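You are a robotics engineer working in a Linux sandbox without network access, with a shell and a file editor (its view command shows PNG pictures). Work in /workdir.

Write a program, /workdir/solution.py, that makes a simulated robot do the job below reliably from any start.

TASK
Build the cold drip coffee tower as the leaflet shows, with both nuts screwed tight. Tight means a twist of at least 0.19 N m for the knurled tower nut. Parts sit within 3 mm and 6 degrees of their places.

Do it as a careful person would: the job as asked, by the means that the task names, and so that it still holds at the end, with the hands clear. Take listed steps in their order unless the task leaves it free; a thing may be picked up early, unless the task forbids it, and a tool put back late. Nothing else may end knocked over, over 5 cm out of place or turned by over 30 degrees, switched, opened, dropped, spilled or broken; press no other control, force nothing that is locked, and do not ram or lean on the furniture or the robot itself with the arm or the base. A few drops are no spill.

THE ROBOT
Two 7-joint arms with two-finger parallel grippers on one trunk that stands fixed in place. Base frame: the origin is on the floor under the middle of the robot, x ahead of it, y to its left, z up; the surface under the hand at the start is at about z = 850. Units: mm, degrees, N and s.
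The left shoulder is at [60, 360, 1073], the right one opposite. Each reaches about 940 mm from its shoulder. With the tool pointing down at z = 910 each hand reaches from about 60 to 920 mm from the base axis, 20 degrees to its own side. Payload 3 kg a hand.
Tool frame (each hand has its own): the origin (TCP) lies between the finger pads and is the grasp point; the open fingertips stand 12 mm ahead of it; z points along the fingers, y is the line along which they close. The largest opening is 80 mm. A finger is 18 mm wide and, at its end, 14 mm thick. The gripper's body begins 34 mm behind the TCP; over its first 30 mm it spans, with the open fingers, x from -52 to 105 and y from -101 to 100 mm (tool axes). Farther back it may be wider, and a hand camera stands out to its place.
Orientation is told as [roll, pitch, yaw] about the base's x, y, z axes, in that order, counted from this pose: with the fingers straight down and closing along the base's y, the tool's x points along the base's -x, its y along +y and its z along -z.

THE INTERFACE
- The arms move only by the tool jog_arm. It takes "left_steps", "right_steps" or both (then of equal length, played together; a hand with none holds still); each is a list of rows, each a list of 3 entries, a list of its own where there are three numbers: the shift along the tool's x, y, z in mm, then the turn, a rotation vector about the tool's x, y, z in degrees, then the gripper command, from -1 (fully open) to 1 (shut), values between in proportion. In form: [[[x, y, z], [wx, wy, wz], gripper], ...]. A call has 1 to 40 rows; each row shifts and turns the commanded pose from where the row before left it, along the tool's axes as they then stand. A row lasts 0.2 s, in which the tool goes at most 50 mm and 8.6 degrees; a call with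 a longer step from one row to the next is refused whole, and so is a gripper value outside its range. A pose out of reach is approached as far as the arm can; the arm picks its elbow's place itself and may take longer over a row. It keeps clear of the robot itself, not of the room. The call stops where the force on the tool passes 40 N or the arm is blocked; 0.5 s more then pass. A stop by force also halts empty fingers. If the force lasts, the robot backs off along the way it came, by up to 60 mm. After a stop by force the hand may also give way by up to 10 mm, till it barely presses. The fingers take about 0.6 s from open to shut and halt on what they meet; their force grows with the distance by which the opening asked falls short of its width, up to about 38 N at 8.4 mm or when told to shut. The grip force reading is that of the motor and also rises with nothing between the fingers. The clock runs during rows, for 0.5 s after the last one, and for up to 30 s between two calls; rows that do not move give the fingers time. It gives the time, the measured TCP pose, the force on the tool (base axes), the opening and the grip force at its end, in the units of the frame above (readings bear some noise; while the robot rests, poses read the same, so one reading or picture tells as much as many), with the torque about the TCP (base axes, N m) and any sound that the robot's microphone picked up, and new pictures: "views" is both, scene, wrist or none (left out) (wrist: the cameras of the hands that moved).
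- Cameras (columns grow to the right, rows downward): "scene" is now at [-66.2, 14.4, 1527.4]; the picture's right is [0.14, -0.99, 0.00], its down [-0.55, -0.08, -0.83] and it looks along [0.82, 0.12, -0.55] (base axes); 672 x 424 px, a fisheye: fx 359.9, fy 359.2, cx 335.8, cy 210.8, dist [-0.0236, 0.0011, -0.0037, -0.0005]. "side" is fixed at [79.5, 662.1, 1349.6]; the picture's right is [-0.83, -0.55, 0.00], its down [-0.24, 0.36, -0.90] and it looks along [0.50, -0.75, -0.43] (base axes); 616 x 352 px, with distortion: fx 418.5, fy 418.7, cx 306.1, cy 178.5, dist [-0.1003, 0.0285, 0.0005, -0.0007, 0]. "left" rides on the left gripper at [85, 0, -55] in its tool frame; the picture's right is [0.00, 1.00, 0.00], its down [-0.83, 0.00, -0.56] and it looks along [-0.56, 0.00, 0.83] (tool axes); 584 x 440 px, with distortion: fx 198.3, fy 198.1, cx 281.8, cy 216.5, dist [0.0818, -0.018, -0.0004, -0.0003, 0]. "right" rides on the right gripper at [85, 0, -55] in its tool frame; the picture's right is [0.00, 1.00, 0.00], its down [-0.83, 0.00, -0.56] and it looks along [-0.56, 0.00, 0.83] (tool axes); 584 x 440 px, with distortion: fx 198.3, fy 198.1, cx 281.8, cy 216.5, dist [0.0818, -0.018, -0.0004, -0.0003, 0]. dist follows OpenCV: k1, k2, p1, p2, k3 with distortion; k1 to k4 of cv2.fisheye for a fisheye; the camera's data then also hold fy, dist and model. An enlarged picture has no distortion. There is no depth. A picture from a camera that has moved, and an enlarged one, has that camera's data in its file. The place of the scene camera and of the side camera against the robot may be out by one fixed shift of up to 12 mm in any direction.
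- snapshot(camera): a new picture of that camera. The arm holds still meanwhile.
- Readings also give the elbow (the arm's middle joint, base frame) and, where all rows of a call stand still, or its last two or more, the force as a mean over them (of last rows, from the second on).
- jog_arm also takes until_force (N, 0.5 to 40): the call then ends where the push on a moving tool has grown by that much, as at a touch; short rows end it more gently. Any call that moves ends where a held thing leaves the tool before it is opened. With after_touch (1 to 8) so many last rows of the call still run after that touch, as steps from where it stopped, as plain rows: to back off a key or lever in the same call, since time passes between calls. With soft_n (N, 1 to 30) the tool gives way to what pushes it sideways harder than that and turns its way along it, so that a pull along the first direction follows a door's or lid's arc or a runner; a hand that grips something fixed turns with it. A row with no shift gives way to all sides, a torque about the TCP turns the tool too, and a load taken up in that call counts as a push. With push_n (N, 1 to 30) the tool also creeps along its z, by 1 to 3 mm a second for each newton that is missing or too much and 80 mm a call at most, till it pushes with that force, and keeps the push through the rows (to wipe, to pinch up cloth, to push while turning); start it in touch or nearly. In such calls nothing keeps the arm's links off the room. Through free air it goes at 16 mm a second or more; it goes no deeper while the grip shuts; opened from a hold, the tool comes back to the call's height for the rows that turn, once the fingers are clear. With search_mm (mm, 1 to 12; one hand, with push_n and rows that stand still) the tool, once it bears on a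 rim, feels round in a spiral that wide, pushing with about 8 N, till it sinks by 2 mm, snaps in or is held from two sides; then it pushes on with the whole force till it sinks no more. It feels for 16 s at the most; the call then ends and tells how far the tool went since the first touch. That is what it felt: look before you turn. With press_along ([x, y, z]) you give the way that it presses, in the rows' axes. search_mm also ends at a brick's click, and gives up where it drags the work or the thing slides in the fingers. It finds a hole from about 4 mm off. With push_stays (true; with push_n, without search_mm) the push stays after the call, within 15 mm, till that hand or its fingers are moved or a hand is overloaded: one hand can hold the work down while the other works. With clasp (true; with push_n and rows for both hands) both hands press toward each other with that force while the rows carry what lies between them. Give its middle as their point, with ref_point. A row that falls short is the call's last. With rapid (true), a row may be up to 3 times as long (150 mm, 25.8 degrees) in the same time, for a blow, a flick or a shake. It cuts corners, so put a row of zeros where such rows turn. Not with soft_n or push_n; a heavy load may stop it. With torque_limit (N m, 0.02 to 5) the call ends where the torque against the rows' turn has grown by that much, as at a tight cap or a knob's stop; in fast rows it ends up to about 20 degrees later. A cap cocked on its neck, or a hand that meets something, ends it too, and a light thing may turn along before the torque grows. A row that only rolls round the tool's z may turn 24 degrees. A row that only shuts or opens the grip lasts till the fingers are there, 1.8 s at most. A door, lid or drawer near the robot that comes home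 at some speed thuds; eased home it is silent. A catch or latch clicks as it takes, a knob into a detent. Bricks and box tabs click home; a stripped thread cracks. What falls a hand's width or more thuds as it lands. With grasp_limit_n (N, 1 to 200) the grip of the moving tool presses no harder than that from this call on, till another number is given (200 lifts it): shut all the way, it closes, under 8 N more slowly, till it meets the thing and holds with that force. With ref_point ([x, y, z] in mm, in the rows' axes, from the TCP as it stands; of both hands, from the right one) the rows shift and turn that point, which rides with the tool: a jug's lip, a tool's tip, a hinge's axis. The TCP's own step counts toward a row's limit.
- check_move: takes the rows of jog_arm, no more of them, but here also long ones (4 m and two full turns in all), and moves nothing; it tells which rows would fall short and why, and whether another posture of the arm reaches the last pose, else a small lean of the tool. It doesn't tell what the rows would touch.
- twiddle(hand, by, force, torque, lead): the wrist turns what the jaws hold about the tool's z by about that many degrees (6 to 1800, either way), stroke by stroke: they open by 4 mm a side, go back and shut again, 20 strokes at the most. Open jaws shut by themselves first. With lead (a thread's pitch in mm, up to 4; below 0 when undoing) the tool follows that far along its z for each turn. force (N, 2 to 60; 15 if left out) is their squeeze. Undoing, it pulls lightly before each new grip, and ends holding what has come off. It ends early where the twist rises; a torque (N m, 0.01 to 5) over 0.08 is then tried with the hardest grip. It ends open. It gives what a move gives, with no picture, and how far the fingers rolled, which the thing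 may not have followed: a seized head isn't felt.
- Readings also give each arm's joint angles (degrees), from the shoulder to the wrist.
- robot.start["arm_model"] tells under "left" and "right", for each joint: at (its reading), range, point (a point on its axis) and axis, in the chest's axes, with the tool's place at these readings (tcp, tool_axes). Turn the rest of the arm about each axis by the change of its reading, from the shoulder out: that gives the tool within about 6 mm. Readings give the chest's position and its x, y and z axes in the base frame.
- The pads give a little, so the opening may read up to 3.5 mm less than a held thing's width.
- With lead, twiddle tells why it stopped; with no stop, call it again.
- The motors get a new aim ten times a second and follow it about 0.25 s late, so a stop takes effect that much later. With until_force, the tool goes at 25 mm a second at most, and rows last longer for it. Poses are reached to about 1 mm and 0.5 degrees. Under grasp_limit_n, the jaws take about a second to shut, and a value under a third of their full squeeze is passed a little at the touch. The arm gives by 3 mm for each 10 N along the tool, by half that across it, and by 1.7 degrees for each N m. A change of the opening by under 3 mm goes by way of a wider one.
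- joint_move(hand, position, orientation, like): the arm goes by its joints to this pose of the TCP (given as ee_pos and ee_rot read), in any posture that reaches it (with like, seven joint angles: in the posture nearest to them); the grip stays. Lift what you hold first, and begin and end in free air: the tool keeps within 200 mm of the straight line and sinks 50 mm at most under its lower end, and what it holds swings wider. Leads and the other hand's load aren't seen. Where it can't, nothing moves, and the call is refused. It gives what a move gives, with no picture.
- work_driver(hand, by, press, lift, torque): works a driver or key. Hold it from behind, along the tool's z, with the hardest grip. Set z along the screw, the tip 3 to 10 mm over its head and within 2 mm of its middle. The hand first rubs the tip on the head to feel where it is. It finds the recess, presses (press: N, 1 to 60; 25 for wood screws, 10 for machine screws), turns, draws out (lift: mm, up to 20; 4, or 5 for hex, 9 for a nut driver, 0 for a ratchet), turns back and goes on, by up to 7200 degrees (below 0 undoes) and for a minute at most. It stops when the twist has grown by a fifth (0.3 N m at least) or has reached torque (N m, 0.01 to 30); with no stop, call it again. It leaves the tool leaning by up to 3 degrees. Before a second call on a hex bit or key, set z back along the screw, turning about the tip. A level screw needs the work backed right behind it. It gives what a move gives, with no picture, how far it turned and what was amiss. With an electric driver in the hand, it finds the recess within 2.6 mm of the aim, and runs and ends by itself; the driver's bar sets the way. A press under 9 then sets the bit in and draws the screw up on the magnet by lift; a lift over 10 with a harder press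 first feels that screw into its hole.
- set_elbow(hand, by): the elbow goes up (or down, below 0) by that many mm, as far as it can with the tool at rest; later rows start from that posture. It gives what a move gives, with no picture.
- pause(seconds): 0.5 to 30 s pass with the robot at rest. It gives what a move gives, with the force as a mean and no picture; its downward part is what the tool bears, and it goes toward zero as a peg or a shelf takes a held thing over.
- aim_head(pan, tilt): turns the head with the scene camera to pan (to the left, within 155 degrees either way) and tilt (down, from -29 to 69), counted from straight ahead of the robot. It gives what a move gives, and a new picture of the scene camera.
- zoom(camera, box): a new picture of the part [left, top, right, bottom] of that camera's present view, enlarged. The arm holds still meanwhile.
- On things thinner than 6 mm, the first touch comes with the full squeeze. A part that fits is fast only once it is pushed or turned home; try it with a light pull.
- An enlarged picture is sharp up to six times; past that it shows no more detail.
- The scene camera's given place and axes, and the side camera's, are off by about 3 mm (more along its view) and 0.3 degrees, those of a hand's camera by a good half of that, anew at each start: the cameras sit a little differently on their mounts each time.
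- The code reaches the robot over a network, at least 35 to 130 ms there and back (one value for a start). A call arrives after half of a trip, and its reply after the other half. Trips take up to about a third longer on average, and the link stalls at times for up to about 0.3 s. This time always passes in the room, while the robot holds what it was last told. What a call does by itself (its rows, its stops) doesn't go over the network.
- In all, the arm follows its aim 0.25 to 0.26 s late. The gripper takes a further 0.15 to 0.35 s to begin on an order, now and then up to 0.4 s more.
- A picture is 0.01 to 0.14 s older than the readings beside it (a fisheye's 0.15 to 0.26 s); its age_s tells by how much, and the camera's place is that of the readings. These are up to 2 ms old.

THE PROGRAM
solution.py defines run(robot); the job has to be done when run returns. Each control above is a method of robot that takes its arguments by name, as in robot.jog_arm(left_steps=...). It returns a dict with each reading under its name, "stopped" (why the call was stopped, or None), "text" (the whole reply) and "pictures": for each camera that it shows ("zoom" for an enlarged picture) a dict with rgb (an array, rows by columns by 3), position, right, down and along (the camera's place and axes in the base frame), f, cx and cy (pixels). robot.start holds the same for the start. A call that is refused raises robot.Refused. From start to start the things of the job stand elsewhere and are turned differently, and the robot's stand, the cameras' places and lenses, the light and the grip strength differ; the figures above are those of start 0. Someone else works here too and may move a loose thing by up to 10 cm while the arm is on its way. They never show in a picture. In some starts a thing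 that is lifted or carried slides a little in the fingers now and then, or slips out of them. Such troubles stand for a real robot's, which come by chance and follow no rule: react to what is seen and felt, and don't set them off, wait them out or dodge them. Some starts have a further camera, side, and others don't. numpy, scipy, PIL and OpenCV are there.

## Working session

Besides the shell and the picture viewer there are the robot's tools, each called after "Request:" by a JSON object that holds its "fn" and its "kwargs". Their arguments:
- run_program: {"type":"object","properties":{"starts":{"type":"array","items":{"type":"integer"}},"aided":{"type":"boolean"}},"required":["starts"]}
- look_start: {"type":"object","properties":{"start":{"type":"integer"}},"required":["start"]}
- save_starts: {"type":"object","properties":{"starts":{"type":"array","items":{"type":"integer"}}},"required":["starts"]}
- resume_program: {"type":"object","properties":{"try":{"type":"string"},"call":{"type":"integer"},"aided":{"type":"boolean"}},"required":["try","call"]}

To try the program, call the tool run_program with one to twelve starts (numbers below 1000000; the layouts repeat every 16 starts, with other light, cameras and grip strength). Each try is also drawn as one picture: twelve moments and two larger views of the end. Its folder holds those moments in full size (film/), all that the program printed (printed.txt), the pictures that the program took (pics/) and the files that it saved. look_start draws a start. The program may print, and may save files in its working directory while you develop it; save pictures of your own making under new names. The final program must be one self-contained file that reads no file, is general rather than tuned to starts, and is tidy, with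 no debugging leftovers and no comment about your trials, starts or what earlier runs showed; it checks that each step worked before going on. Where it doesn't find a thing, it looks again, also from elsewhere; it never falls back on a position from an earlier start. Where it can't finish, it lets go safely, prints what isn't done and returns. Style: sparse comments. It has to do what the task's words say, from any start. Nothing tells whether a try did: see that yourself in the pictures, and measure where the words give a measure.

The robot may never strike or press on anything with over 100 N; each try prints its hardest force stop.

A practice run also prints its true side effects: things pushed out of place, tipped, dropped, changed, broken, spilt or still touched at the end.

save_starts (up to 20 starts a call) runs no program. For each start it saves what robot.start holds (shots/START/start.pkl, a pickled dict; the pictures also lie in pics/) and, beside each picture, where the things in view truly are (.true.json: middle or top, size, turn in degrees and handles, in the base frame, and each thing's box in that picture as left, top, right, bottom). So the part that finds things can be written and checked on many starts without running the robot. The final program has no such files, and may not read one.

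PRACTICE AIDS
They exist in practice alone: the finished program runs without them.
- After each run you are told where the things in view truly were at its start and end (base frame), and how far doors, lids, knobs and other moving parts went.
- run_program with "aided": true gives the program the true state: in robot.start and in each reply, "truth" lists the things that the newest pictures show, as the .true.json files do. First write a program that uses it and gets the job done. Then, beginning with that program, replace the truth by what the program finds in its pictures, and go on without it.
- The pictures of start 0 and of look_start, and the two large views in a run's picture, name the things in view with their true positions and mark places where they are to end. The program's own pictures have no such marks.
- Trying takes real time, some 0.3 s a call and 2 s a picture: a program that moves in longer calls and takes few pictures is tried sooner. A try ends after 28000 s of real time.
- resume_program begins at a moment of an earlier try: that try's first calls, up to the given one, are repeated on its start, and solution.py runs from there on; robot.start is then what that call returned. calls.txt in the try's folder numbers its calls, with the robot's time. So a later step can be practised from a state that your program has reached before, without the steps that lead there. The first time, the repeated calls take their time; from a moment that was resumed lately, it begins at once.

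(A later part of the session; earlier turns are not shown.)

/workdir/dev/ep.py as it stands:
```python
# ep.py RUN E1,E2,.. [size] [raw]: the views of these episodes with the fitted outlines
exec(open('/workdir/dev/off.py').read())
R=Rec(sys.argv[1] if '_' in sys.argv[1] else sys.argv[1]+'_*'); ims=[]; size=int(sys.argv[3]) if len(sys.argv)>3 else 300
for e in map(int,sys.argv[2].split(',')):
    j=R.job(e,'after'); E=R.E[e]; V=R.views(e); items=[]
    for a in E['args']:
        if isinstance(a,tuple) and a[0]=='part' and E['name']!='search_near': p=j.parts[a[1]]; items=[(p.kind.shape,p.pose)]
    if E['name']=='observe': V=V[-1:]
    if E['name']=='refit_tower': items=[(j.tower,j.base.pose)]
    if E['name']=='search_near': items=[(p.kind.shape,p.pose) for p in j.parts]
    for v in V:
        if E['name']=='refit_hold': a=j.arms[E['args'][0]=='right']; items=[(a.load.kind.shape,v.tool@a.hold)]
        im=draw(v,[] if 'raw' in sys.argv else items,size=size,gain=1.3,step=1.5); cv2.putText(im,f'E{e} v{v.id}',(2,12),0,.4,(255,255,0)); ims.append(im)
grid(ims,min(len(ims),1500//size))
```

Request:
{"fn": "run_program", "kwargs": {"starts": [706,710,711,713,714,717,90004,123464,555557,777792]}}

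```text
start 706: the program ran to its end; ended at 1964 s after 1392 calls; force stops 0; side effects: none; picture: runs/042_start706/film.png
truly, at the start (base frame, mm): tower base middle [713.0, -45.0, 979.0], turned 169.0 degrees; glass carafe middle [593.0, -378.0, 890.0], turned -167.0 degrees; carafe funnel middle [613.0, -258.0, 866.0], turned 81.0 degrees; brass column middle [745.0, 290.0, 908.0], turned -90.0 degrees; brass column middle [745.0, 240.0, 908.0], turned -90.0 degrees; brass column middle [745.0, 190.0, 908.0], turned -90.0 degrees; brass column middle [745.0, 140.0, 908.0], turned -90.0 degrees; dark shelf middle [665.0, 215.0, 873.0], turned -90.0 degrees; pale shelf middle [575.0, 215.0, 873.0], turned -90.0 degrees; grounds glass middle [751.0, -197.0, 894.0], turned -110.0 degrees; filter disc middle [567.0, -51.0, 874.0], turned 136.0 degrees; drip spreader middle [545.0, -132.0, 865.0], turned 142.0 degrees; drip valve middle [477.0, -233.0, 869.0], turned 79.0 degrees; tank bung middle [585.0, 332.0, 861.0], turned -115.0 degrees; water tank middle [733.0, -637.0, 735.0], turned 170.0 degrees; tank lid middle [879.0, -155.0, 863.0], turned -166.0 degrees
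truly, at the end (base frame, mm): tower base middle [716.0, -58.0, 979.0], turned 158.0 degrees; glass carafe middle [716.0, -57.0, 910.0], turned -24.0 degrees; carafe funnel middle [716.0, -56.0, 947.0], turned 114.0 degrees; brass column middle [658.0, -35.0, 924.0], turned -141.0 degrees; brass column middle [773.0, -81.0, 924.0], turned -112.0 degrees; brass column middle [658.0, -35.0, 1034.0], turned -113.0 degrees; brass column middle [773.0, -82.0, 1034.0], turned -22.0 degrees; dark shelf middle [716.0, -58.0, 979.0], turned 158.0 degrees; pale shelf middle [716.0, -59.0, 1089.0], turned -22.0 degrees; grounds glass middle [716.0, -57.0, 1010.0], turned -102.0 degrees; filter disc middle [715.0, -56.0, 1012.0], turned 145.0 degrees; drip spreader middle [715.0, -57.0, 1047.0], turned 57.0 degrees; drip valve middle [718.0, -51.0, 1094.0], turned 158.0 degrees; tank bung middle [716.0, -58.0, 1110.0], turned 141.0 degrees; water tank middle [715.0, -58.0, 1150.0], turned -104.0 degrees; tank lid middle [716.0, -58.0, 1202.0], turned -174.0 degrees
the nut slipped out of the fingers; trying again
the nut does not go onto its seat; trying again
the nut does not go onto its seat; trying again
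the nut does not go onto its seat; trying again
built 17 calls 1392 t 1964 pics 346 cpu 263 real 2599 mem ['525', '292']

start 710: the program ran to its end; ended at 1205 s after 725 calls; force stops 0; side effects: none; picture: runs/042_start710/film.png
truly, at the start (base frame, mm): tower base middle [648.0, -10.0, 979.0], turned -178.0 degrees; glass carafe middle [848.0, 114.0, 886.0], turned 85.0 degrees; carafe funnel middle [705.0, -182.0, 866.0], turned -55.0 degrees; brass column middle [743.0, 285.0, 908.0], turned -92.0 degrees; brass column middle [742.0, 235.0, 908.0], turned -92.0 degrees; brass column middle [740.0, 185.0, 908.0], turned -92.0 degrees; brass column middle [738.0, 135.0, 908.0], turned -92.0 degrees; dark shelf middle [661.0, 212.0, 873.0], turned -92.0 degrees; pale shelf middle [571.0, 215.0, 873.0], turned -92.0 degrees; grounds glass middle [704.0, -307.0, 894.0], turned 112.0 degrees; filter disc middle [828.0, -86.0, 874.0], turned -29.0 degrees; drip spreader middle [586.0, -115.0, 862.0], turned 100.0 degrees; drip valve middle [477.0, -329.0, 869.0], turned 80.0 degrees; tank bung middle [482.0, -52.0, 856.0], turned -89.0 degrees; water tank middle [859.0, -315.0, 896.0], turned 45.0 degrees; tank lid middle [588.0, -205.0, 871.0], turned 31.0 degrees
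truly, at the end (base frame, mm): tower base middle [647.0, -9.0, 979.0], turned -178.0 degrees; glass carafe middle [648.0, -9.0, 910.0], turned 27.0 degrees; carafe funnel middle [647.0, -8.0, 947.0], turned -67.0 degrees; brass column middle [585.0, -11.0, 924.0], turned -178.0 degrees; brass column middle [709.0, -6.0, 924.0], turned -90.0 degrees; brass column middle [586.0, -12.0, 1034.0], turned -107.0 degrees; brass column middle [709.0, -6.0, 1034.0], turned -104.0 degrees; dark shelf middle [647.0, -9.0, 979.0], turned -178.0 degrees; pale shelf middle [648.0, -9.0, 1089.0], turned -178.0 degrees; grounds glass middle [647.0, -9.0, 1010.0], turned 129.0 degrees; filter disc middle [648.0, -9.0, 1012.0], turned -57.0 degrees; drip spreader middle [647.0, -10.0, 1047.0], turned 72.0 degrees; drip valve middle [648.0, -1.0, 1094.0], turned -178.0 degrees; tank bung middle [648.0, -9.0, 1110.0], turned -88.0 degrees; water tank middle [648.0, -9.0, 1150.0], turned 77.0 degrees; tank lid middle [648.0, -9.0, 1202.0], turned 49.0 degrees
built 17 calls 724 t 1205 pics 197 cpu 111 real 1537 mem ['515', '231']

start 711: the program ran to its end; ended at 1236 s after 746 calls; force stops 0; side effects: none; picture: runs/042_start711/film.png
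truly, at the start (base frame, mm): tower base middle [612.0, 26.0, 979.0], turned -86.0 degrees; glass carafe middle [868.0, -90.0, 886.0], turned 142.0 degrees; carafe funnel middle [616.0, -154.0, 866.0], turned 61.0 degrees; brass column middle [695.0, 340.0, 908.0], turned -90.0 degrees; brass column middle [695.0, 290.0, 908.0], turned -90.0 degrees; brass column middle [695.0, 240.0, 908.0], turned -90.0 degrees; brass column middle [695.0, 190.0, 908.0], turned -90.0 degrees; dark shelf middle [615.0, 265.0, 873.0], turned -90.0 degrees; pale shelf middle [525.0, 265.0, 873.0], turned -90.0 degrees; grounds glass middle [499.0, 41.0, 886.0], turned 139.0 degrees; filter disc middle [419.0, -13.0, 874.0], turned -147.0 degrees; drip spreader middle [483.0, -195.0, 866.0], turned -135.0 degrees; drip valve middle [527.0, -286.0, 882.0], turned 150.0 degrees; tank bung middle [806.0, 178.0, 856.0], turned -140.0 degrees; water tank middle [705.0, -288.0, 904.0], turned -36.0 degrees; tank lid middle [764.0, -9.0, 863.0], turned -140.0 degrees
truly, at the end (base frame, mm): tower base middle [612.0, 25.0, 979.0], turned -87.0 degrees; glass carafe middle [613.0, 25.0, 910.0], turned 130.0 degrees; carafe funnel middle [613.0, 24.0, 947.0], turned 34.0 degrees; brass column middle [616.0, -37.0, 1034.0], turned -117.0 degrees; brass column middle [609.0, 87.0, 1034.0], turned -117.0 degrees; brass column middle [616.0, -37.0, 924.0], turned -27.0 degrees; brass column middle [609.0, 87.0, 924.0], turned -101.0 degrees; dark shelf middle [613.0, 26.0, 979.0], turned -87.0 degrees; pale shelf middle [613.0, 26.0, 1089.0], turned -87.0 degrees; grounds glass middle [613.0, 25.0, 1010.0], turned 127.0 degrees; filter disc middle [612.0, 26.0, 1012.0], turned -128.0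 degrees; drip spreader middle [613.0, 25.0, 1047.0], turned -146.0 degrees; drip valve middle [605.0, 25.0, 1094.0], turned -87.0 degrees; tank bung middle [612.0, 25.0, 1110.0], turned -136.0 degrees; water tank middle [612.0, 25.0, 1150.0], turned -2.0 degrees; tank lid middle [612.0, 25.0, 1202.0], turned -151.0 degrees
built 17 calls 746 t 1236 pics 197 cpu 97 real 1668 mem ['495', '221']

start 713: the program ran to its end; ended at 1314 s after 811 calls; force stops 0; side effects: none; picture: runs/042_start713/film.png
truly, at the start (base frame, mm): tower base middle [619.0, -17.0, 979.0], turned -95.0 degrees; glass carafe middle [809.0, -16.0, 886.0], turned 44.0 degrees; carafe funnel middle [556.0, -178.0, 866.0], turned 139.0 degrees; brass column middle [745.0, 290.0, 908.0], turned -90.0 degrees; brass column middle [745.0, 240.0, 908.0], turned -90.0 degrees; brass column middle [745.0, 190.0, 908.0], turned -90.0 degrees; brass column middle [745.0, 140.0, 908.0], turned -90.0 degrees; dark shelf middle [665.0, 215.0, 873.0], turned -90.0 degrees; pale shelf middle [575.0, 215.0, 873.0], turned -90.0 degrees; grounds glass middle [919.0, -221.0, 886.0], turned -5.0 degrees; filter disc middle [507.0, -4.0, 874.0], turned 87.0 degrees; drip spreader middle [556.0, -350.0, 866.0], turned 103.0 degrees; drip valve middle [680.0, -352.0, 868.0], turned -127.0 degrees; tank bung middle [749.0, 68.0, 856.0], turned -124.0 degrees; water tank middle [860.0, -135.0, 896.0], turned 94.0 degrees; tank lid middle [733.0, -188.0, 871.0], turned 151.0 degrees
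truly, at the end (base frame, mm): tower base middle [619.0, -17.0, 979.0], turned -95.0 degrees; glass carafe middle [618.0, -17.0, 910.0], turned -38.0 degrees; carafe funnel middle [619.0, -18.0, 947.0], turned -107.0 degrees; brass column middle [624.0, 45.0, 924.0], turned -153.0 degrees; brass column middle [613.0, -79.0, 1034.0], turned -110.0 degrees; brass column middle [613.0, -79.0, 924.0], turned -35.0 degrees; brass column middle [625.0, 45.0, 1034.0], turned -110.0 degrees; dark shelf middle [619.0, -17.0, 979.0], turned -95.0 degrees; pale shelf middle [619.0, -16.0, 1089.0], turned -95.0 degrees; grounds glass middle [619.0, -17.0, 1010.0], turned -27.0 degrees; filter disc middle [620.0, -17.0, 1012.0], turned 97.0 degrees; drip spreader middle [619.0, -16.0, 1047.0], turned 8.0 degrees; drip valve middle [611.0, -15.0, 1094.0], turned -95.0 degrees; tank bung middle [618.0, -16.0, 1110.0], turned -144.0 degrees; water tank middle [618.0, -16.0, 1150.0], turned 104.0 degrees; tank lid middle [619.0, -17.0, 1202.0], turned 146.0 degrees
built 17 calls 811 t 1314 pics 223 cpu 130 real 1616 mem ['491', '231']

start 714: the program ran to its end; ended at 1262 s after 767 calls; force stops 0; side effects: none; picture: runs/042_start714/film.png
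truly, at the start (base frame, mm): tower base middle [643.0, 27.0, 979.0], turned -98.0 degrees; glass carafe middle [789.0, 63.0, 886.0], turned -114.0 degrees; carafe funnel middle [797.0, -27.0, 858.0], turned -95.0 degrees; brass column middle [745.0, 340.0, 908.0], turned -90.0 degrees; brass column middle [745.0, 290.0, 908.0], turned -90.0 degrees; brass column middle [745.0, 240.0, 908.0], turned -90.0 degrees; brass column middle [745.0, 190.0, 908.0], turned -90.0 degrees; dark shelf middle [665.0, 265.0, 873.0], turned -90.0 degrees; pale shelf middle [575.0, 265.0, 873.0], turned -90.0 degrees; grounds glass middle [910.0, -122.0, 886.0], turned -176.0 degrees; filter disc middle [517.0, -286.0, 882.0], turned 150.0 degrees; drip spreader middle [510.0, 57.0, 858.0], turned -127.0 degrees; drip valve middle [516.0, -27.0, 865.0], turned -123.0 degrees; tank bung middle [453.0, 279.0, 856.0], turned 175.0 degrees; water tank middle [710.0, -288.0, 904.0], turned -73.0 degrees; tank lid middle [651.0, -158.0, 871.0], turned -151.0 degrees
truly, at the end (base frame, mm): tower base middle [644.0, 27.0, 979.0], turned -99.0 degrees; glass carafe middle [643.0, 28.0, 910.0], turned -48.0 degrees; carafe funnel middle [643.0, 28.0, 947.0], turned -179.0 degrees; brass column middle [653.0, 89.0, 924.0], turned -143.0 degrees; brass column middle [635.0, -34.0, 1034.0], turned -130.0 degrees; brass column middle [634.0, -33.0, 924.0], turned 21.0 degrees; brass column middle [653.0, 89.0, 1034.0], turned -99.0 degrees; dark shelf middle [644.0, 27.0, 979.0], turned -99.0 degrees; pale shelf middle [644.0, 27.0, 1089.0], turned -99.0 degrees; grounds glass middle [644.0, 27.0, 1010.0], turned 146.0 degrees; filter disc middle [644.0, 27.0, 1012.0], turned 171.0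 degrees; drip spreader middle [644.0, 27.0, 1047.0], turned -135.0 degrees; drip valve middle [637.0, 28.0, 1094.0], turned -100.0 degrees; tank bung middle [644.0, 27.0, 1110.0], turned 136.0 degrees; water tank middle [644.0, 28.0, 1150.0], turned -52.0 degrees; tank lid middle [645.0, 27.0, 1202.0], turned 66.0 degrees
built 17 calls 766 t 1262 pics 210 cpu 116 real 1641 mem ['505', '234']

start 717: the program ran to its end; ended at 1247 s after 735 calls; force stops 0; side effects: none; picture: runs/042_start717/film.png
truly, at the start (base frame, mm): tower base middle [630.0, 38.0, 979.0], turned -151.0 degrees; glass carafe middle [369.0, -57.0, 886.0], turned -92.0 degrees; carafe funnel middle [543.0, -213.0, 866.0], turned -173.0 degrees; brass column middle [637.0, 335.0, 908.0], turned -91.0 degrees; brass column middle [636.0, 285.0, 908.0], turned -91.0 degrees; brass column middle [635.0, 235.0, 908.0], turned -91.0 degrees; brass column middle [633.0, 185.0, 908.0], turned -91.0 degrees; dark shelf middle [555.0, 262.0, 873.0], turned -91.0 degrees; pale shelf middle [465.0, 264.0, 873.0], turned -91.0 degrees; grounds glass middle [746.0, -280.0, 886.0], turned 156.0 degrees; filter disc middle [391.0, 68.0, 874.0], turned 127.0 degrees; drip spreader middle [632.0, -99.0, 866.0], turned -3.0 degrees; drip valve middle [462.0, -119.0, 882.0], turned -148.0 degrees; tank bung middle [476.0, -45.0, 856.0], turned 94.0 degrees; water tank middle [713.0, -186.0, 898.0], turned -27.0 degrees; tank lid middle [510.0, -311.0, 870.0], turned -23.0 degrees
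truly, at the end (base frame, mm): tower base middle [630.0, 39.0, 979.0], turned -152.0 degrees; glass carafe middle [629.0, 39.0, 910.0], turned -109.0 degrees; carafe funnel middle [629.0, 39.0, 947.0], turned -99.0 degrees; brass column middle [575.0, 9.0, 924.0], turned -152.0 degrees; brass column middle [684.0, 68.0, 924.0], turned -108.0 degrees; brass column middle [684.0, 68.0, 1034.0], turned -113.0 degrees; brass column middle [575.0, 9.0, 1034.0], turned -108.0 degrees; dark shelf middle [630.0, 39.0, 979.0], turned -151.0 degrees; pale shelf middle [630.0, 39.0, 1089.0], turned -152.0 degrees; grounds glass middle [629.0, 39.0, 1010.0], turned 170.0 degrees; filter disc middle [629.0, 38.0, 1012.0], turned 110.0 degrees; drip spreader middle [629.0, 38.0, 1047.0], turned 10.0 degrees; drip valve middle [626.0, 45.0, 1094.0], turned -153.0 degrees; tank bung middle [630.0, 39.0, 1110.0], turned 93.0 degrees; water tank middle [630.0, 39.0, 1150.0], turned -13.0 degrees; tank lid middle [630.0, 39.0, 1202.0], turned 79.0 degrees
the column slipped out of the fingers; trying again
built 17 calls 735 t 1247 pics 211 cpu 109 real 1530 mem ['510', '244']

start 90004: the program ran to its end; ended at 1259 s after 797 calls; force stops 0; side effects: none; picture: runs/042_start90004/film.png
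truly, at the start (base frame, mm): tower base middle [513.0, 20.0, 979.0], turned 99.0 degrees; glass carafe middle [678.0, 102.0, 886.0], turned 89.0 degrees; carafe funnel middle [355.0, -8.0, 858.0], turned -153.0 degrees; brass column middle [645.0, 340.0, 908.0], turned -90.0 degrees; brass column middle [645.0, 290.0, 908.0], turned -90.0 degrees; brass column middle [645.0, 240.0, 908.0], turned -90.0 degrees; brass column middle [645.0, 190.0, 908.0], turned -90.0 degrees; dark shelf middle [565.0, 265.0, 873.0], turned -90.0 degrees; pale shelf middle [475.0, 265.0, 873.0], turned -90.0 degrees; grounds glass middle [448.0, -186.0, 894.0], turned -155.0 degrees; filter disc middle [402.0, -284.0, 882.0], turned 119.0 degrees; drip spreader middle [699.0, -21.0, 858.0], turned -159.0 degrees; drip valve middle [398.0, -99.0, 882.0], turned 90.0 degrees; tank bung middle [458.0, 477.0, 856.0], turned 147.0 degrees; water tank middle [768.0, -210.0, 896.0], turned 63.0 degrees; tank lid middle [640.0, -330.0, 864.0], turned 12.0 degrees
truly, at the end (base frame, mm): tower base middle [511.0, 20.0, 979.0], turned 99.0 degrees; glass carafe middle [511.0, 20.0, 910.0], turned 53.0 degrees; carafe funnel middle [511.0, 19.0, 947.0], turned -158.0 degrees; brass column middle [502.0, 81.0, 924.0], turned 174.0 degrees; brass column middle [521.0, -42.0, 924.0], turned -171.0 degrees; brass column middle [502.0, 81.0, 1034.0], turned -118.0 degrees; brass column middle [521.0, -42.0, 1034.0], turned -118.0 degrees; dark shelf middle [511.0, 20.0, 979.0], turned -81.0 degrees; pale shelf middle [511.0, 20.0, 1089.0], turned -81.0 degrees; grounds glass middle [512.0, 19.0, 1010.0], turned -116.0 degrees; filter disc middle [512.0, 20.0, 1012.0], turned 173.0 degrees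; drip spreader middle [512.0, 19.0, 1047.0], turned -75.0 degrees; drip valve middle [518.0, 21.0, 1094.0], turned 99.0 degrees; tank bung middle [511.0, 21.0, 1110.0], turned 95.0 degrees; water tank middle [511.0, 21.0, 1150.0], turned 86.0 degrees; tank lid middle [510.0, 21.0, 1202.0], turned 51.0 degrees
built 17 calls 797 t 1259 pics 207 cpu 83 real 1594 mem ['494', '212']

start 123464: the program ran to its end; ended at 1459 s after 861 calls; force stops 0; side effects: none; picture: runs/042_start123464/film.png
truly, at the start (base frame, mm): tower base middle [617.0, 31.0, 979.0], turned -92.0 degrees; glass carafe middle [855.0, -240.0, 886.0], turned -149.0 degrees; carafe funnel middle [716.0, -120.0, 866.0], turned -79.0 degrees; brass column middle [745.0, 340.0, 908.0], turned -90.0 degrees; brass column middle [745.0, 290.0, 908.0], turned -90.0 degrees; brass column middle [745.0, 240.0, 908.0], turned -90.0 degrees; brass column middle [745.0, 190.0, 908.0], turned -90.0 degrees; dark shelf middle [665.0, 265.0, 873.0], turned -90.0 degrees; pale shelf middle [575.0, 265.0, 873.0], turned -90.0 degrees; grounds glass middle [884.0, -151.0, 886.0], turned 117.0 degrees; filter disc middle [765.0, 28.0, 874.0], turned 88.0 degrees; drip spreader middle [596.0, -294.0, 866.0], turned 82.0 degrees; drip valve middle [459.0, -168.0, 868.0], turned -20.0 degrees; tank bung middle [500.0, 453.0, 856.0], turned -144.0 degrees; water tank middle [731.0, -297.0, 904.0], turned 26.0 degrees; tank lid middle [506.0, -19.0, 863.0], turned -67.0 degrees
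truly, at the end (base frame, mm): tower base middle [617.0, 31.0, 979.0], turned -92.0 degrees; glass carafe middle [617.0, 31.0, 910.0], turned -150.0 degrees; carafe funnel middle [618.0, 31.0, 947.0], turned -6.0 degrees; brass column middle [620.0, 93.0, 924.0], turned -151.0 degrees; brass column middle [615.0, -31.0, 1034.0], turned -123.0 degrees; brass column middle [615.0, -31.0, 924.0], turned 43.0 degrees; brass column middle [619.0, 93.0, 1034.0], turned -91.0 degrees; dark shelf middle [617.0, 31.0, 979.0], turned -92.0 degrees; pale shelf middle [618.0, 31.0, 1089.0], turned -92.0 degrees; grounds glass middle [617.0, 30.0, 1010.0], turned 100.0 degrees; filter disc middle [617.0, 31.0, 1012.0], turned 71.0 degrees; drip spreader middle [617.0, 31.0, 1047.0], turned 125.0 degrees; drip valve middle [610.0, 31.0, 1094.0], turned -92.0 degrees; tank bung middle [617.0, 31.0, 1110.0], turned 170.0 degrees; water tank middle [616.0, 31.0, 1150.0], turned 54.0 degrees; tank lid middle [616.0, 30.0, 1202.0], turned -69.0 degrees
the hand met something on its way to the valve; trying again
built 17 calls 861 t 1458 pics 261 cpu 198 real 1765 mem ['508', '190']

start 555557: the program ran to its end; ended at 1209 s after 705 calls; force stops 0; side effects: none; picture: runs/042_start555557/film.png
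truly, at the start (base frame, mm): tower base middle [494.0, -106.0, 979.0], turned -89.0 degrees; glass carafe middle [705.0, -363.0, 886.0], turned 102.0 degrees; carafe funnel middle [637.0, -61.0, 858.0], turned 5.0 degrees; brass column middle [589.0, 191.0, 908.0], turned -90.0 degrees; brass column middle [589.0, 141.0, 908.0], turned -90.0 degrees; brass column middle [589.0, 91.0, 908.0], turned -90.0 degrees; brass column middle [589.0, 41.0, 908.0], turned -90.0 degrees; dark shelf middle [509.0, 116.0, 873.0], turned -90.0 degrees; pale shelf middle [419.0, 116.0, 873.0], turned -90.0 degrees; grounds glass middle [502.0, -363.0, 894.0], turned -90.0 degrees; filter disc middle [690.0, -224.0, 874.0], turned -174.0 degrees; drip spreader middle [306.0, -160.0, 858.0], turned 31.0 degrees; drip valve middle [326.0, -281.0, 872.0], turned 140.0 degrees; tank bung middle [386.0, -125.0, 856.0], turned -172.0 degrees; water tank middle [550.0, -478.0, 896.0], turned 67.0 degrees; tank lid middle [363.0, -438.0, 871.0], turned 42.0 degrees
truly, at the end (base frame, mm): tower base middle [494.0, -106.0, 979.0], turned -90.0 degrees; glass carafe middle [494.0, -107.0, 910.0], turned 147.0 degrees; carafe funnel middle [494.0, -106.0, 947.0], turned 66.0 degrees; brass column middle [494.0, -45.0, 1034.0], turned -120.0 degrees; brass column middle [494.0, -168.0, 1034.0], turned -120.0 degrees; brass column middle [494.0, -44.0, 924.0], turned -46.0 degrees; brass column middle [494.0, -168.0, 924.0], turned -90.0 degrees; dark shelf middle [494.0, -106.0, 979.0], turned -90.0 degrees; pale shelf middle [494.0, -106.0, 1089.0], turned -90.0 degrees; grounds glass middle [494.0, -107.0, 1010.0], turned -15.0 degrees; filter disc middle [494.0, -107.0, 1012.0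], turned -144.0 degrees; drip spreader middle [494.0, -107.0, 1047.0], turned 92.0 degrees; drip valve middle [487.0, -106.0, 1094.0], turned -89.0 degrees; tank bung middle [494.0, -106.0, 1110.0], turned -171.0 degrees; water tank middle [494.0, -106.0, 1150.0], turned 98.0 degrees; tank lid middle [495.0, -106.0, 1202.0], turned -32.0 degrees
built 17 calls 705 t 1209 pics 198 cpu 103 real 1394 mem ['508', '217']

start 777792: the program ran to its end; ended at 1184 s after 700 calls; force stops 0; side effects: none; picture: runs/042_start777792/film.png
truly, at the start (base frame, mm): tower base middle [513.0, -92.0, 979.0], turned 20.0 degrees; glass carafe middle [765.0, -240.0, 886.0], turned 10.0 degrees; carafe funnel middle [687.0, -112.0, 858.0], turned -34.0 degrees; brass column middle [695.0, 240.0, 908.0], turned -90.0 degrees; brass column middle [695.0, 190.0, 908.0], turned -90.0 degrees; brass column middle [695.0, 140.0, 908.0], turned -90.0 degrees; brass column middle [695.0, 90.0, 908.0], turned -90.0 degrees; dark shelf middle [615.0, 165.0, 873.0], turned -90.0 degrees; pale shelf middle [525.0, 165.0, 873.0], turned -90.0 degrees; grounds glass middle [574.0, -308.0, 894.0], turned -14.0 degrees; filter disc middle [682.0, -437.0, 874.0], turned -88.0 degrees; drip spreader middle [820.0, -105.0, 858.0], turned -83.0 degrees; drip valve middle [485.0, -253.0, 882.0], turned -180.0 degrees; tank bung middle [465.0, 235.0, 864.0], turned 109.0 degrees; water tank middle [610.0, -224.0, 904.0], turned -45.0 degrees; tank lid middle [566.0, -413.0, 870.0], turned -123.0 degrees
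truly, at the end (base frame, mm): tower base middle [512.0, -92.0, 979.0], turned 19.0 degrees; glass carafe middle [513.0, -92.0, 910.0], turned 29.0 degrees; carafe funnel middle [513.0, -91.0, 947.0], turned -15.0 degrees; brass column middle [571.0, -71.0, 1034.0], turned -121.0 degrees; brass column middle [453.0, -113.0, 1034.0], turned -137.0 degrees; brass column middle [453.0, -112.0, 924.0], turned -71.0 degrees; brass column middle [571.0, -71.0, 924.0], turned -41.0 degrees; dark shelf middle [512.0, -92.0, 979.0], turned -161.0 degrees; pale shelf middle [512.0, -92.0, 1089.0], turned -161.0 degrees; grounds glass middle [512.0, -93.0, 1010.0], turned 20.0 degrees; filter disc middle [512.0, -93.0, 1012.0], turned -53.0 degrees; drip spreader middle [513.0, -93.0, 1047.0], turned -124.0 degrees; drip valve middle [514.0, -99.0, 1094.0], turned 19.0 degrees; tank bung middle [512.0, -92.0, 1110.0], turned 84.0 degrees; water tank middle [512.0, -92.0, 1150.0], turned -25.0 degrees; tank lid middle [512.0, -92.0, 1202.0], turned -28.0 degrees
built 17 calls 700 t 1184 pics 197 cpu 95 real 1482 mem ['487', '231']
```

```bash
cd /workdir; bash dev/nuts 042; W=215 dev/lg 042_start706 | sed -n '/11 .nut/,/valve/p' | grep -v -E "refit_tower True|TEXT" | head -90
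```

```text
042_start123464: | 1100 315 758:OK | 1110 510 541:OK 
042_start555557: | 1020 600 553:OK | 1090 530 580:OK 
042_start706: | 1020 600 593:OK | s22- s22- s23- s23- s22- s22- s22- s23- s22- s23- s22- s22- s22- s23- s22- s22- s22- s24- s22- s22- s22- s22@16 s31@3 
042_start710: | 980 640 635:slip0.24 s28@3 | 1020 600 535:slip0.27 s28@4 
042_start711: | 1040 580 713:OK | 1030 590 546:OK 
042_start713: | 1070 550 559:slip0.25 s28@5 | 1120 481 584:slip0.25 s30@8 
042_start714: | 1020 600 579:OK | 1050 459 797:OK 
042_start717: | 1000 620 541:OK | 1000 620 542:OK 
042_start777792: | 990 524 671:OK | 1040 580 657:OK 
042_start90004: | 1050 570 591:slip0.26 s28- s28- s28- s29- s25- s25- s22@3 | 1110 510 574:slip0.25 s28- s31- s28- s28- s25@3 
 490 658.8 > fit_in E169 ('step' 11 'nut')
 490 658.8 < choose_grip left part [561.1 12.5 850.7] lean 0.0 yaw 0.0 grasp [0. 0. 16.] lean 180.0 yaw 165.0 tool [561.1 12.5 866.7] lean 180.0 yaw 165.0 q [35. 19. 0. 113. -0. 49. 20.]
 493 663.7 < observe True d[0.37 0.48 -0.55] r[-0.01 -0. -0.] [561.5 13. 850.1] lean 0.0 yaw 0.0 
 495 667.0 < observe True d[0.02 -0.01 -0.17] r[-0.01 -0. -0.] [561.5 13. 850.] lean 0.0 yaw 0.0 
 499 676.0 ! carry Trouble('the nut slipped out of the fingers')
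 499 676.0 ! fit_in Trouble('the nut slipped out of the fingers')
 506 689.3 < search_near 
 506 689.3 > fit_in E177 ('step' 11 'nut')
 506 689.3 < choose_grip right part [494.9 -18.9 850.7] lean 0.0 yaw -0.0 grasp [0. 0. 16.] lean 180.0 yaw -120.0 tool [494.9 -18.9 866.7] lean 180.0 yaw -120.0 q [38. 10. 0. 125. 0. 44. -22.]
 509 704.7 < observe True d[-0.39 0.42 0.22] r[-0.01 -0.02 0.] [494.5 -18.5 850.9] lean 0.0 yaw -0.0 
 511 708.0 < observe True d[0.09 -0.05 0.11] r[-0. -0.01 -0.] [494.6 -18.5 851.] lean 0.0 yaw -0.0 
 517 718.1 < refit_hold d[-0.12 0.16 0.02] r[0.07 -0.1 -0.] 
 522 720.7 < refit_hold d[-0.39 0.55 0.1] r[0.26 -0.42 -0.01] 
 560 924.0 > fit_in E193 ('step' 12 'nut')
 560 924.0 < choose_grip left part [658.3 220.8 869.4] lean 89.9 yaw 171.8 grasp [-27.1 0. 8.7] lean 90.1 yaw -88.5 tool [650.6 224.7 896.4] lean 180.0 yaw 150.0 q [13. 16. -0. 112. 0. 52. -17.]
 564 949.1 < observe True d[0.13 -1.79 -0.08] r[0.22 0.43 -0.37] [658.4 219. 869.3] lean 89.4 yaw 155.1 
 566 952.4 < observe True d[-0.38 0.14 0.85] r[0.28 -0.13 -0.02] [658. 219.1 870.1] lean 89.4 yaw 126.2 
 577 973.9 < search_near 
 577 973.9 > fit_in E200 ('step' 12 'nut')
 577 973.9 < choose_grip right part [622.2 217.4 858.5] lean 0.0 yaw -0.0 grasp [-0.4 -0.7 18.9] lean 165.0 yaw -120.0 tool [621.8 216.7 877.4] lean 165.0 yaw -120.0 q [44. 42. 2. 77. 4. 46. -18.]
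 582 986.0 < observe True d[0.94 2.12 -0.24] r[-0.04 0. -0.] [623.2 219.5 858.2] lean 0.0 yaw -0.0 
 584 990.0 < observe True d[-0.5 -0.07 0.07] r[0.03 -0.04 0.] [622.7 219.4 858.3] lean 0.0 yaw -0.0 
 590 1000.1 < refit_hold d[-1.57 0.17 0.05] r[0.06 3.51 0.11] 
 595 1004.0 < refit_hold d[0.1 -0.03 -0.07] r[0.09 -0.08 -0.01] 
 615 1019.7 < refit_hold d[0.14 0.01 -0.08] r[0.07 0.01 -0.01] 
 651 1049.1 < refit_hold d[0.14 0.03 -0.11] r[0.04 0.07 -0.] 
 671 1065.2 < refit_hold d[0.19 0.03 -0.13] r[0.01 0.06 -0.] 
 706 1095.6 ! insert Trouble('the nut does not go onto its seat')
 707 1097.1 ! fit_in Trouble('the nut does not go onto its seat')
 707 1097.1 > fit_in E218 ('step' 12 'nut')
 710 1100.7 < refit_hold d[0.3 0.08 -0.16] r[-0.02 0.08 -0.] 
 715 1103.6 < refit_hold d[0.38 0.1 -0.26] r[-0.06 0.09 0.] 
 736 1120.4 < refit_hold d[0.35 0.08 -0.23] r[-0.04 0.11 0.] 
 768 1146.8 < refit_hold d[0.31 0.07 -0.2] r[-0.03 0.12 0.] 
 788 1162.9 < refit_hold d[0.22 0.05 -0.13] r[-0.04 0.08 0.] 
 821 1192.1 ! insert Trouble('the nut does not go onto its seat')
 822 1193.6 ! fit_in Trouble('the nut does not go onto its seat')
 822 1193.6 > fit_in E232 ('step' 12 'nut')
 825 1198.5 < refit_hold d[0.16 0.02 -0.07] r[0. 0.16 -0.] 
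 830 1201.4 < refit_hold d[-0.06 0.11 0.03] r[-0.06 -0.02 0.] 
 850 1217.2 < refit_hold d[-0.06 0.12 0.02] r[-0.05 -0. 0.] 
 890 1250.4 < refit_hold d[-0.01 0.1 0.02] r[0.02 -0. -0.] 
 910 1266.4 < refit_hold d[-0.01 0.04 -0.01] r[0.05 0.03 -0.] 
 942 1294.7 ! insert Trouble('the nut does not go onto its seat')
 943 1296.2 ! fit_in Trouble('the nut does not go onto its seat')
 943 1296.2 > fit_in E246 ('step' 12 'nut')
 946 1301.3 < refit_hold d[-0.1 0.15 0.06] r[-0. -0.18 -0.] 
 990 1335.1 < search_all 
 990 1335.1 > fit_in E254 ('step' 12 'nut')
 990 1335.1 < choose_grip left part [555.8 78. 851.8] lean 0.0 yaw 0.0 grasp [0.4 1.4 15.6] lean 150.0 yaw -105.0 tool [556.2 79.5 867.4] lean 150.0 yaw -105.0 q [11. 13. 8. 124. 40. 48. 65.]
 993 1371.6 < observe True d[-0.07 -0.37 -1.52] r[0.02 0.02 0.03] [555.8 77.7 850.3] lean 0.0 yaw 0.0 
 995 1374.9 < observe True d[-0.1 0.04 18.13] r[179.99 0.15 0.06] [555.7 77.7 868.4] lean 180.0 yaw 0.0 
 996 1376.7 > fit_in E260 ('step' 12 'nut')
 996 1376.7 < choose_grip left part [555.7 77.7 868.4] lean 180.0 yaw 0.0 grasp [-0.1 -0.3 1.] lean 5.0 yaw -106.1 tool [555.6 78. 867.4] lean 175.0 yaw 106.1 q [27. 11. 1. 126. 5. 40. -49.]
 998 1382.2 < observe True d[0.93 0.1 0.12] r[0.02 0.02 -0.] [556.6 77.8 868.6] lean 180.0 yaw 0.0 
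1000 1385.8 < observe True d[0.1 -0.11 -0.27] r[-0.03 0.01 -0.] [556.7 77.7 868.3] lean 180.0 yaw 0.0 
1004 1393.0 < refit_hold d[-0.7 0.47 0.06] r[-0.02 0.12 -0.01] 
1027 1428.4 < refit_hold d[0.94 0.95 -1.23] r[-0.05 -0.59 0.02] 
1032 1431.4 < refit_hold d[0.14 -0.01 -0.08] r[0.13 0.07 0.02] 
1211 1743.2 > fit_in E298 ('step' 13 'valve')
```

```bash
cd /workdir; grep "< refit_tower" runs/042_start706/log.txt | sed -E 's/ +/ /g; s/\[ /[/g' | awk '$1>515' | awk '{printf "%s %s %s %s %s | ", $1, $6,$(NF-6), $(NF-5), $NF} END {print ""}'; W=215 dev/lg 042_start706 560 590 | cut -c1-170; python3 dev/ep.py 042_start706 195,196,197,203,204,206,209 220
```

```text
518 True [712.9 -43.8 168.3 | 522 True [713.1 -44.7 168.3 | 535 True [712.4 -44.5 168.4 | 545 True [712. -44.7 167.9 | 553 True [712. -44.9 167.8 | 591 True [711.1 -45.3 167.9 | 595 True [710.9 -44.8 167.7 | 615 True [711. -45.1 167.8 | 651 True -45. 851. 167.7 | 671 True [710.8 -45. 167.7 | 711 True [711.3 -44.4 167.8 | 715 True [711.3 -44.5 167.8 | 736 True [711.6 -44.2 167.8 | 768 True [711.5 -44.2 167.9 | 788 True [711.4 -44.2 167.8 | 826 True [710.8 -45.7 167.9 | 830 True [711.1 -45.7 167.9 | 850 True [711.1 -45.8 167.9 | 890 True [711.1 -45.8 167.9 | 910 True [710.9 -46. 167.9 | 1028 True [710.9 -45.8 167.9 | 1032 True [710.9 -45.9 167.8 | 1046 True [710.8 -46.2 167.7 | 1056 True [710.9 -46.8 166.5 | 1063 True [711. -47.4 165.9 | 1070 True [711.2 -48.1 165.2 | 1077 True [711.5 -48.9 164.5 | 1084 True [711.6 -49.3 164.0 | 1091 True [711.8 -50.5 163.3 | 1098 True [711.8 -51.2 162.8 | 1105 True [712. -51.8 162.3 | 1112 True [712.1 -52.7 161.5 | 1119 True [712.5 -53.4 160.9 | 1126 True [712.4 -54.2 160.5 | 1133 True [712.8 -55.4 159.5 | 1140 True [712.9 -55.9 159.0 | 1147 True -56.7 851. 158.5 | 1154 True [713.1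 -56.7 158.5 | 1161 True [713.5 -56.8 158.3 | 1168 True [713.4 -56.9 158.3 | 1175 True [713.8 -56.8 158.2 | 1182 True [713.8 -57. 158.2 | 1189 True [714.1 -56.9 158.2 | 1196 True [714.1 -56.9 158.1 | 1203 True [714.1 -57.8 158.1 | 1223 True [715.8 -58.3 158.0 | 1228 True [715.5 -58.3 158.1 | 1243 True [715.6 -58.2 158.1 | 1256 True [714.7 -56. 157.9 | 1260 True [714.6 -56.9 157.9 | 1273 True [714.9 -57. 157.9 | 1345 True -59.8 850. 157.5 | 1350 True [714.8 -60.2 157.8 | 1363 True [714.9 -60.5 157.6 | 1375 True [714.3 -57.6 158.1 | 1379 True [714.2 -57.8 158.0 | 1391 True [714.2 -57.8 158.0 | 
 560 924.0 . jog_a r 5 [649.7 -32.6 1190.4] [0.0 -0.4 -9.9] F [-0.3 0.0 0.8] T [0.0 0.02 0.03] w 39.3 
 560 924.0 < screw 
 560 924.0 > recover E192 ('step' 12 'nut')
 560 924.0 < recover 
 560 924.0 > fit_in E193 ('step' 12 'nut')
 560 924.0 > choose_grip E194 ('step' 12 'nut')
 560 924.0 < choose_grip left part [658.3 220.8 869.4] lean 89.9 yaw 171.8 grasp [-27.1 0. 8.7] lean 90.1 yaw -88.5 tool [650.6 224.7 896.4] lean 180.0 yaw 150.0 q [13. 1
 560 924.0 > pick E195 
 561 944.1 . joint r 0 [564.6 -325.8 1286.6] [-0.7 -0.2 -5.1] F [-0.4 -0.8 -0.6] T [0.01 0.0 -0.02] w 39.3 
 562 946.6 . joint r 0 [360.9 -479.8 1289.8] [-0.1 0.1 -0.2] F [0.0 0.1 -1.1] T [0.01 0.0 0.03] w 39.3 
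 563 949.1 . joint l 0 [650.9 224.5 976.8] [-0.1 0.2 -29.8] F [0.0 0.1 -0.1] T [0.02 -0.01 -0.01] w 25.3 
 564 949.1 fit nut 1.09
 564 949.1 fit nut 0.83
 564 949.1 < observe True d[0.13 -1.79 -0.08] r[0.22 0.43 -0.37] [658.4 219. 869.3] lean 89.4 yaw 155.1 
 565 952.4 . jog_a l 12 {'uf': 4} [651.8 222.4 932.4] [-0.1 0.2 -30.2] F [-0.8 0.1 1.0] T [0.05 0.0 -0.04] w 13.1 
 566 952.4 fit nut 1.12
 566 952.4 fit nut 0.84
 566 952.4 < observe True d[-0.38 0.14 0.85] r[0.28 -0.13 -0.02] [658. 219.1 870.1] lean 89.4 yaw 126.2 
 567 955.4 . jog_a l 10 {'uf': 4} [650.7 222.6 896.9] [0.3 0.5 -30.2] F [0.3 -0.1 0.5] T [0.02 -0.01 -0.01] w 13.1 
 568 960.8 . jog_a l 24 {'push_n': 4} [608.7 205.1 895.5] [0.4 0.4 -30.2] F [-1.4 1.4 4.7] T [0.07 -0.06 0.0] w 13.1 
 569 962.5 . jog_a l 5 [609.5 206.1 946.6] [0.2 0.5 -30.2] F [-0.2 -0.4 -0.6] T [-0.03 0.01 -0.03] w 13.1 
 569 962.5 > search_near E198 left ('part' 17 'nut')
 570 966.2 . joint l 0 [603.1 97.2 1265.3] [-17.7 14.8 -170.6] F [0.2 0.3 -0.4] T [0.0 0.02 0.0] w 13.1 
 571 967.6 . joint l 0 [596.0 67.5 1121.0] [-31.1 1.8 148.5] F [1.6 0.5 0.9] T [-0.01 -0.01 -0.01] w 13.1 
 573 970.4 . joint l 0 [523.9 206.7 1266.2] [2.9 14.8 -110.5] F [-0.3 -0.6 0.8] T [0.01 -0.01 0.01] w 13.1 
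 574 972.0 . joint l 0 [610.6 213.8 1122.3] [8.3 6.5 -76.6] F [-0.2 -0.6 -0.4] T [-0.04 -0.03 0.02] w 13.1 
 576 973.9 . joint l 0 [542.4 41.3 1087.2] [36.4 32.4 -58.2] F [0.7 0.2 -0.6] T [0.01 0.0 0.0] w 13.1 
 577 973.9 < search_near 
 577 973.9 < pick False
 577 973.9 < fit_in 
 577 973.9 > recover E199 ('step' 12 'nut')
 577 973.9 < recover 
 577 973.9 > fit_in E200 ('step' 12 'nut')
 577 973.9 > choose_grip E201 ('step' 12 'nut')
 577 973.9 < choose_grip right part [622.2 217.4 858.5] lean 0.0 yaw -0.0 grasp [-0.4 -0.7 18.9] lean 165.0 yaw -120.0 tool [621.8 216.7 877.4] lean 165.0 yaw -120.0 q [4
 577 973.9 > pick E202 
 578 978.5 . joint l 0 [518.5 334.6 1209.3] [15.9 17.4 -28.3] F [-0.5 -0.3 -0.3] T [0.02 0.0 0.01] w 13.1 
 579 981.1 . joint l 0 [360.1 480.4 1289.5] [-0.1 0.0 0.0] F [0.9 0.2 0.7] T [-0.02 -0.04 -0.02] w 13.1 
 580 984.1 . joint r 0 [600.6 -61.5 1266.0] [-0.2 -11.2 45.5] F [0.1 0.3 -0.1] T [-0.01 0.02 0.0] w 39.3 
 581 986.0 . joint r 0 [610.9 198.5 955.1] [0.1 -15.0 59.9] F [-1.1 -0.1 0.7] T [-0.02 0.0 0.0] w 39.3 
 582 986.0 fit nut 0.85
 582 986.0 < observe True d[0.94 2.12 -0.24] r[-0.04 0. -0.] [623.2 219.5 858.2] lean 0.0 yaw -0.0 
 583 990.0 . jog_a r 12 {'uf': 4} [617.9 210.1 912.4] [0.2 -14.9 59.8] F [-0.7 -0.1 0.9] T [0.0 0.03 0.01] w 40.2 
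 584 990.0 fit nut 0.78
 584 990.0 < observe True d[-0.5 -0.07 0.07] r[0.03 -0.04 0.] [622.7 219.4 858.3] lean 0.0 yaw -0.0 
 585 992.9 . jog_a r 10 {'uf': 4} [622.1 218.3 877.1] [0.2 -14.9 59.8] F [-0.4 -0.6 0.4] T [-0.04 0.01 0.02] w 40.2 
 586 994.2 . jog_a r 1 [622.2 218.2 877.3] [0.2 -14.9 59.8] F [0.1 -0.3 0.0] T [0.02 -0.05 -0.03] w 25.5 
 586 994.2 < pick True
 587 996.5 . jog_a r 8 [622.8 217.4 994.0] [0.2 -14.8 59.8] F [0.0 -0.3 -0.4] T [0.0 -0.03 -0.02] w 25.5 
 587 996.5 > carry E205 ('step' 12 'nut')
 588 998.9 . joint r 0 [641.8 38.6 1265.2] [-0.2 -14.9 46.2] F [0.1 0.5 -0.3] T [-0.01 -0.03 0.01] w 25.5 
 589 1000.1 . joint r 0 [771.3 -56.7 1162.5] [-0.2 -14.8 32.9] F [-0.2 -0.2 0.0] T [0.03 0.0 -0.03] w 25.5 
 590 1000.1 < refit_hold d[-1.57 0.17 0.05] r[0.06 3.51 0.11] 
```

View /workdir/pics/s.png

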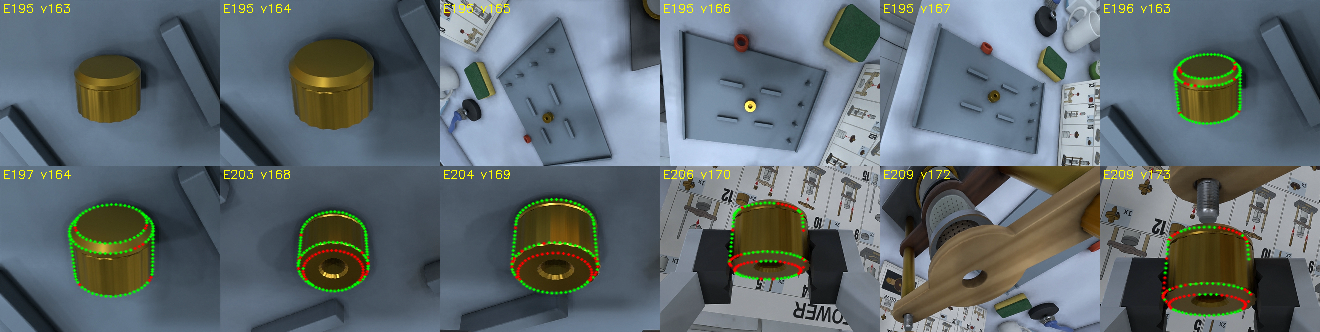

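```bash
cd /workdir; sed -n 60,90p dev/off.py; grep -n "Kind(" src/*.py | cut -c1-200; sed -n '/^class Part/,/^def /p' src/45_find.py src/40_vision.py src/30_shapes.py | head -40; nproc
```

```text
    def job(s,e,when='before'):
        r=Fake(); r.start=s.start; j=Job(r); st=s.E[e][when]; j.arms[0].readings.update(st['readings'])
        j.parts=[Part(KINDS[n],**d) for n,d in st['parts']]; j.base=j.parts[0] if j.parts else None
        j.built={STEPS[k]:j.parts[p] for k,p in st['built'].items()}
        for a,d in zip(j.arms,st['arms']): vars(a).update(d); a.load=None if d['load'] is None else j.parts[d['load']]
        if s.T: j.terrain=Terrain.__new__(Terrain); vars(j.terrain).update(s.T)
        return j
def setq(arm,q):
    T=arm.chain.forward(q[None])[0][0]; arm.readings.update({arm.side+'_joint angles':q,arm.side+'_ee_pos':T[:3,3],arm.side+'_ee_rot':Rotation.from_matrix((T@DOWN)[:3,:3]).as_euler('xyz',True)})
src/30_shapes.py:177:    Kind('base', BASE, 0.54, (), period=180),
src/30_shapes.py:178:    Kind('holder', HOLDER, 0.5, ()),
src/30_shapes.py:179:    Kind('carafe', CARAFE, 0.38, ((58, 61), (58, 66), (58, 70), (58, 38), (58, 10)), (90, 180)),
src/30_shapes.py:180:    Kind('funnel', FUNNEL, 0.54, ((58.8, 16.2), (58.8, 19), (58.8, 11), (58.8, 4)), (18, 180)),
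src/30_shapes.py:181:    Kind('column', COLUMN, 0.53, ((14.6, 89), (14.6, 95), (14.6, 72), (14.6, 45), (14.6, 12)), (90,), reversible=True),
src/30_shapes.py:182:    Kind('dark shelf', DARK_SHELF, 0.5, ((60, 7), (60, 11), (60, 13)), period=180, reversible=True),
src/30_shapes.py:183:    Kind('pale shelf', PALE_SHELF, 0.6, ((60, 7), (60, 11), (60, 13)), period=180, reversible=True),
src/30_shapes.py:184:    Kind('grounds glass', GLASS, 0.31, ((50, 61), (50, 66), (50, 70), (50, 38), (50, 20)), (90, 180)),
src/30_shapes.py:185:    Kind('filter', FILTER, 0.5, ((12, 48), (12, 44), (42, 2)), (109,)),
src/30_shapes.py:186:    Kind('spreader', SPREADER, 0.5, ((52.6, 16.2), (52.6, 19), (52.6, 11), (52.6, 4)), (18, 180)),
src/30_shapes.py:187:    Kind('nut', NUT, 0.56, ((25.4, 13), (25.4, 16), (25.4, 19), (25.4, 9), (25.4, 4)), (24, 90, 180)),
src/30_shapes.py:188:    Kind('valve', VALVE, 0.47, ((16, 45), (16, 48), (16, 50), (40, 32), (13.2, 13)), (28, 53, 90, 131, 180), 360),
src/30_shapes.py:189:    Kind('bung', BUNG, 0.62, ((27.6, 11), (27.6, 13.5), (27.6, 16), (27.6, 6)), (24, 90), reversible=True),
src/30_shapes.py:190:    Kind('tank', TANK, 0.27, ((58, 81), (58, 86), (58, 90), (58, 50), (58, 22)), (90, 180)),
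src/30_shapes.py:191:    Kind('lid', LID, 0.5, ((15.4, 24), (15.4, 27.5), (59, 10)), (18, 147, 180)))}
class Part:
    kind: Kind
    pose: np.ndarray
    seat: np.ndarray = None  # its pose on the tower's base, once it is built in

    @property
    def middle(self):
        return apply(self.pose, self.kind.shape.middle)

    @property
    def skin(self):
        return apply(self.pose, self.kind.shape.skin)


2
```

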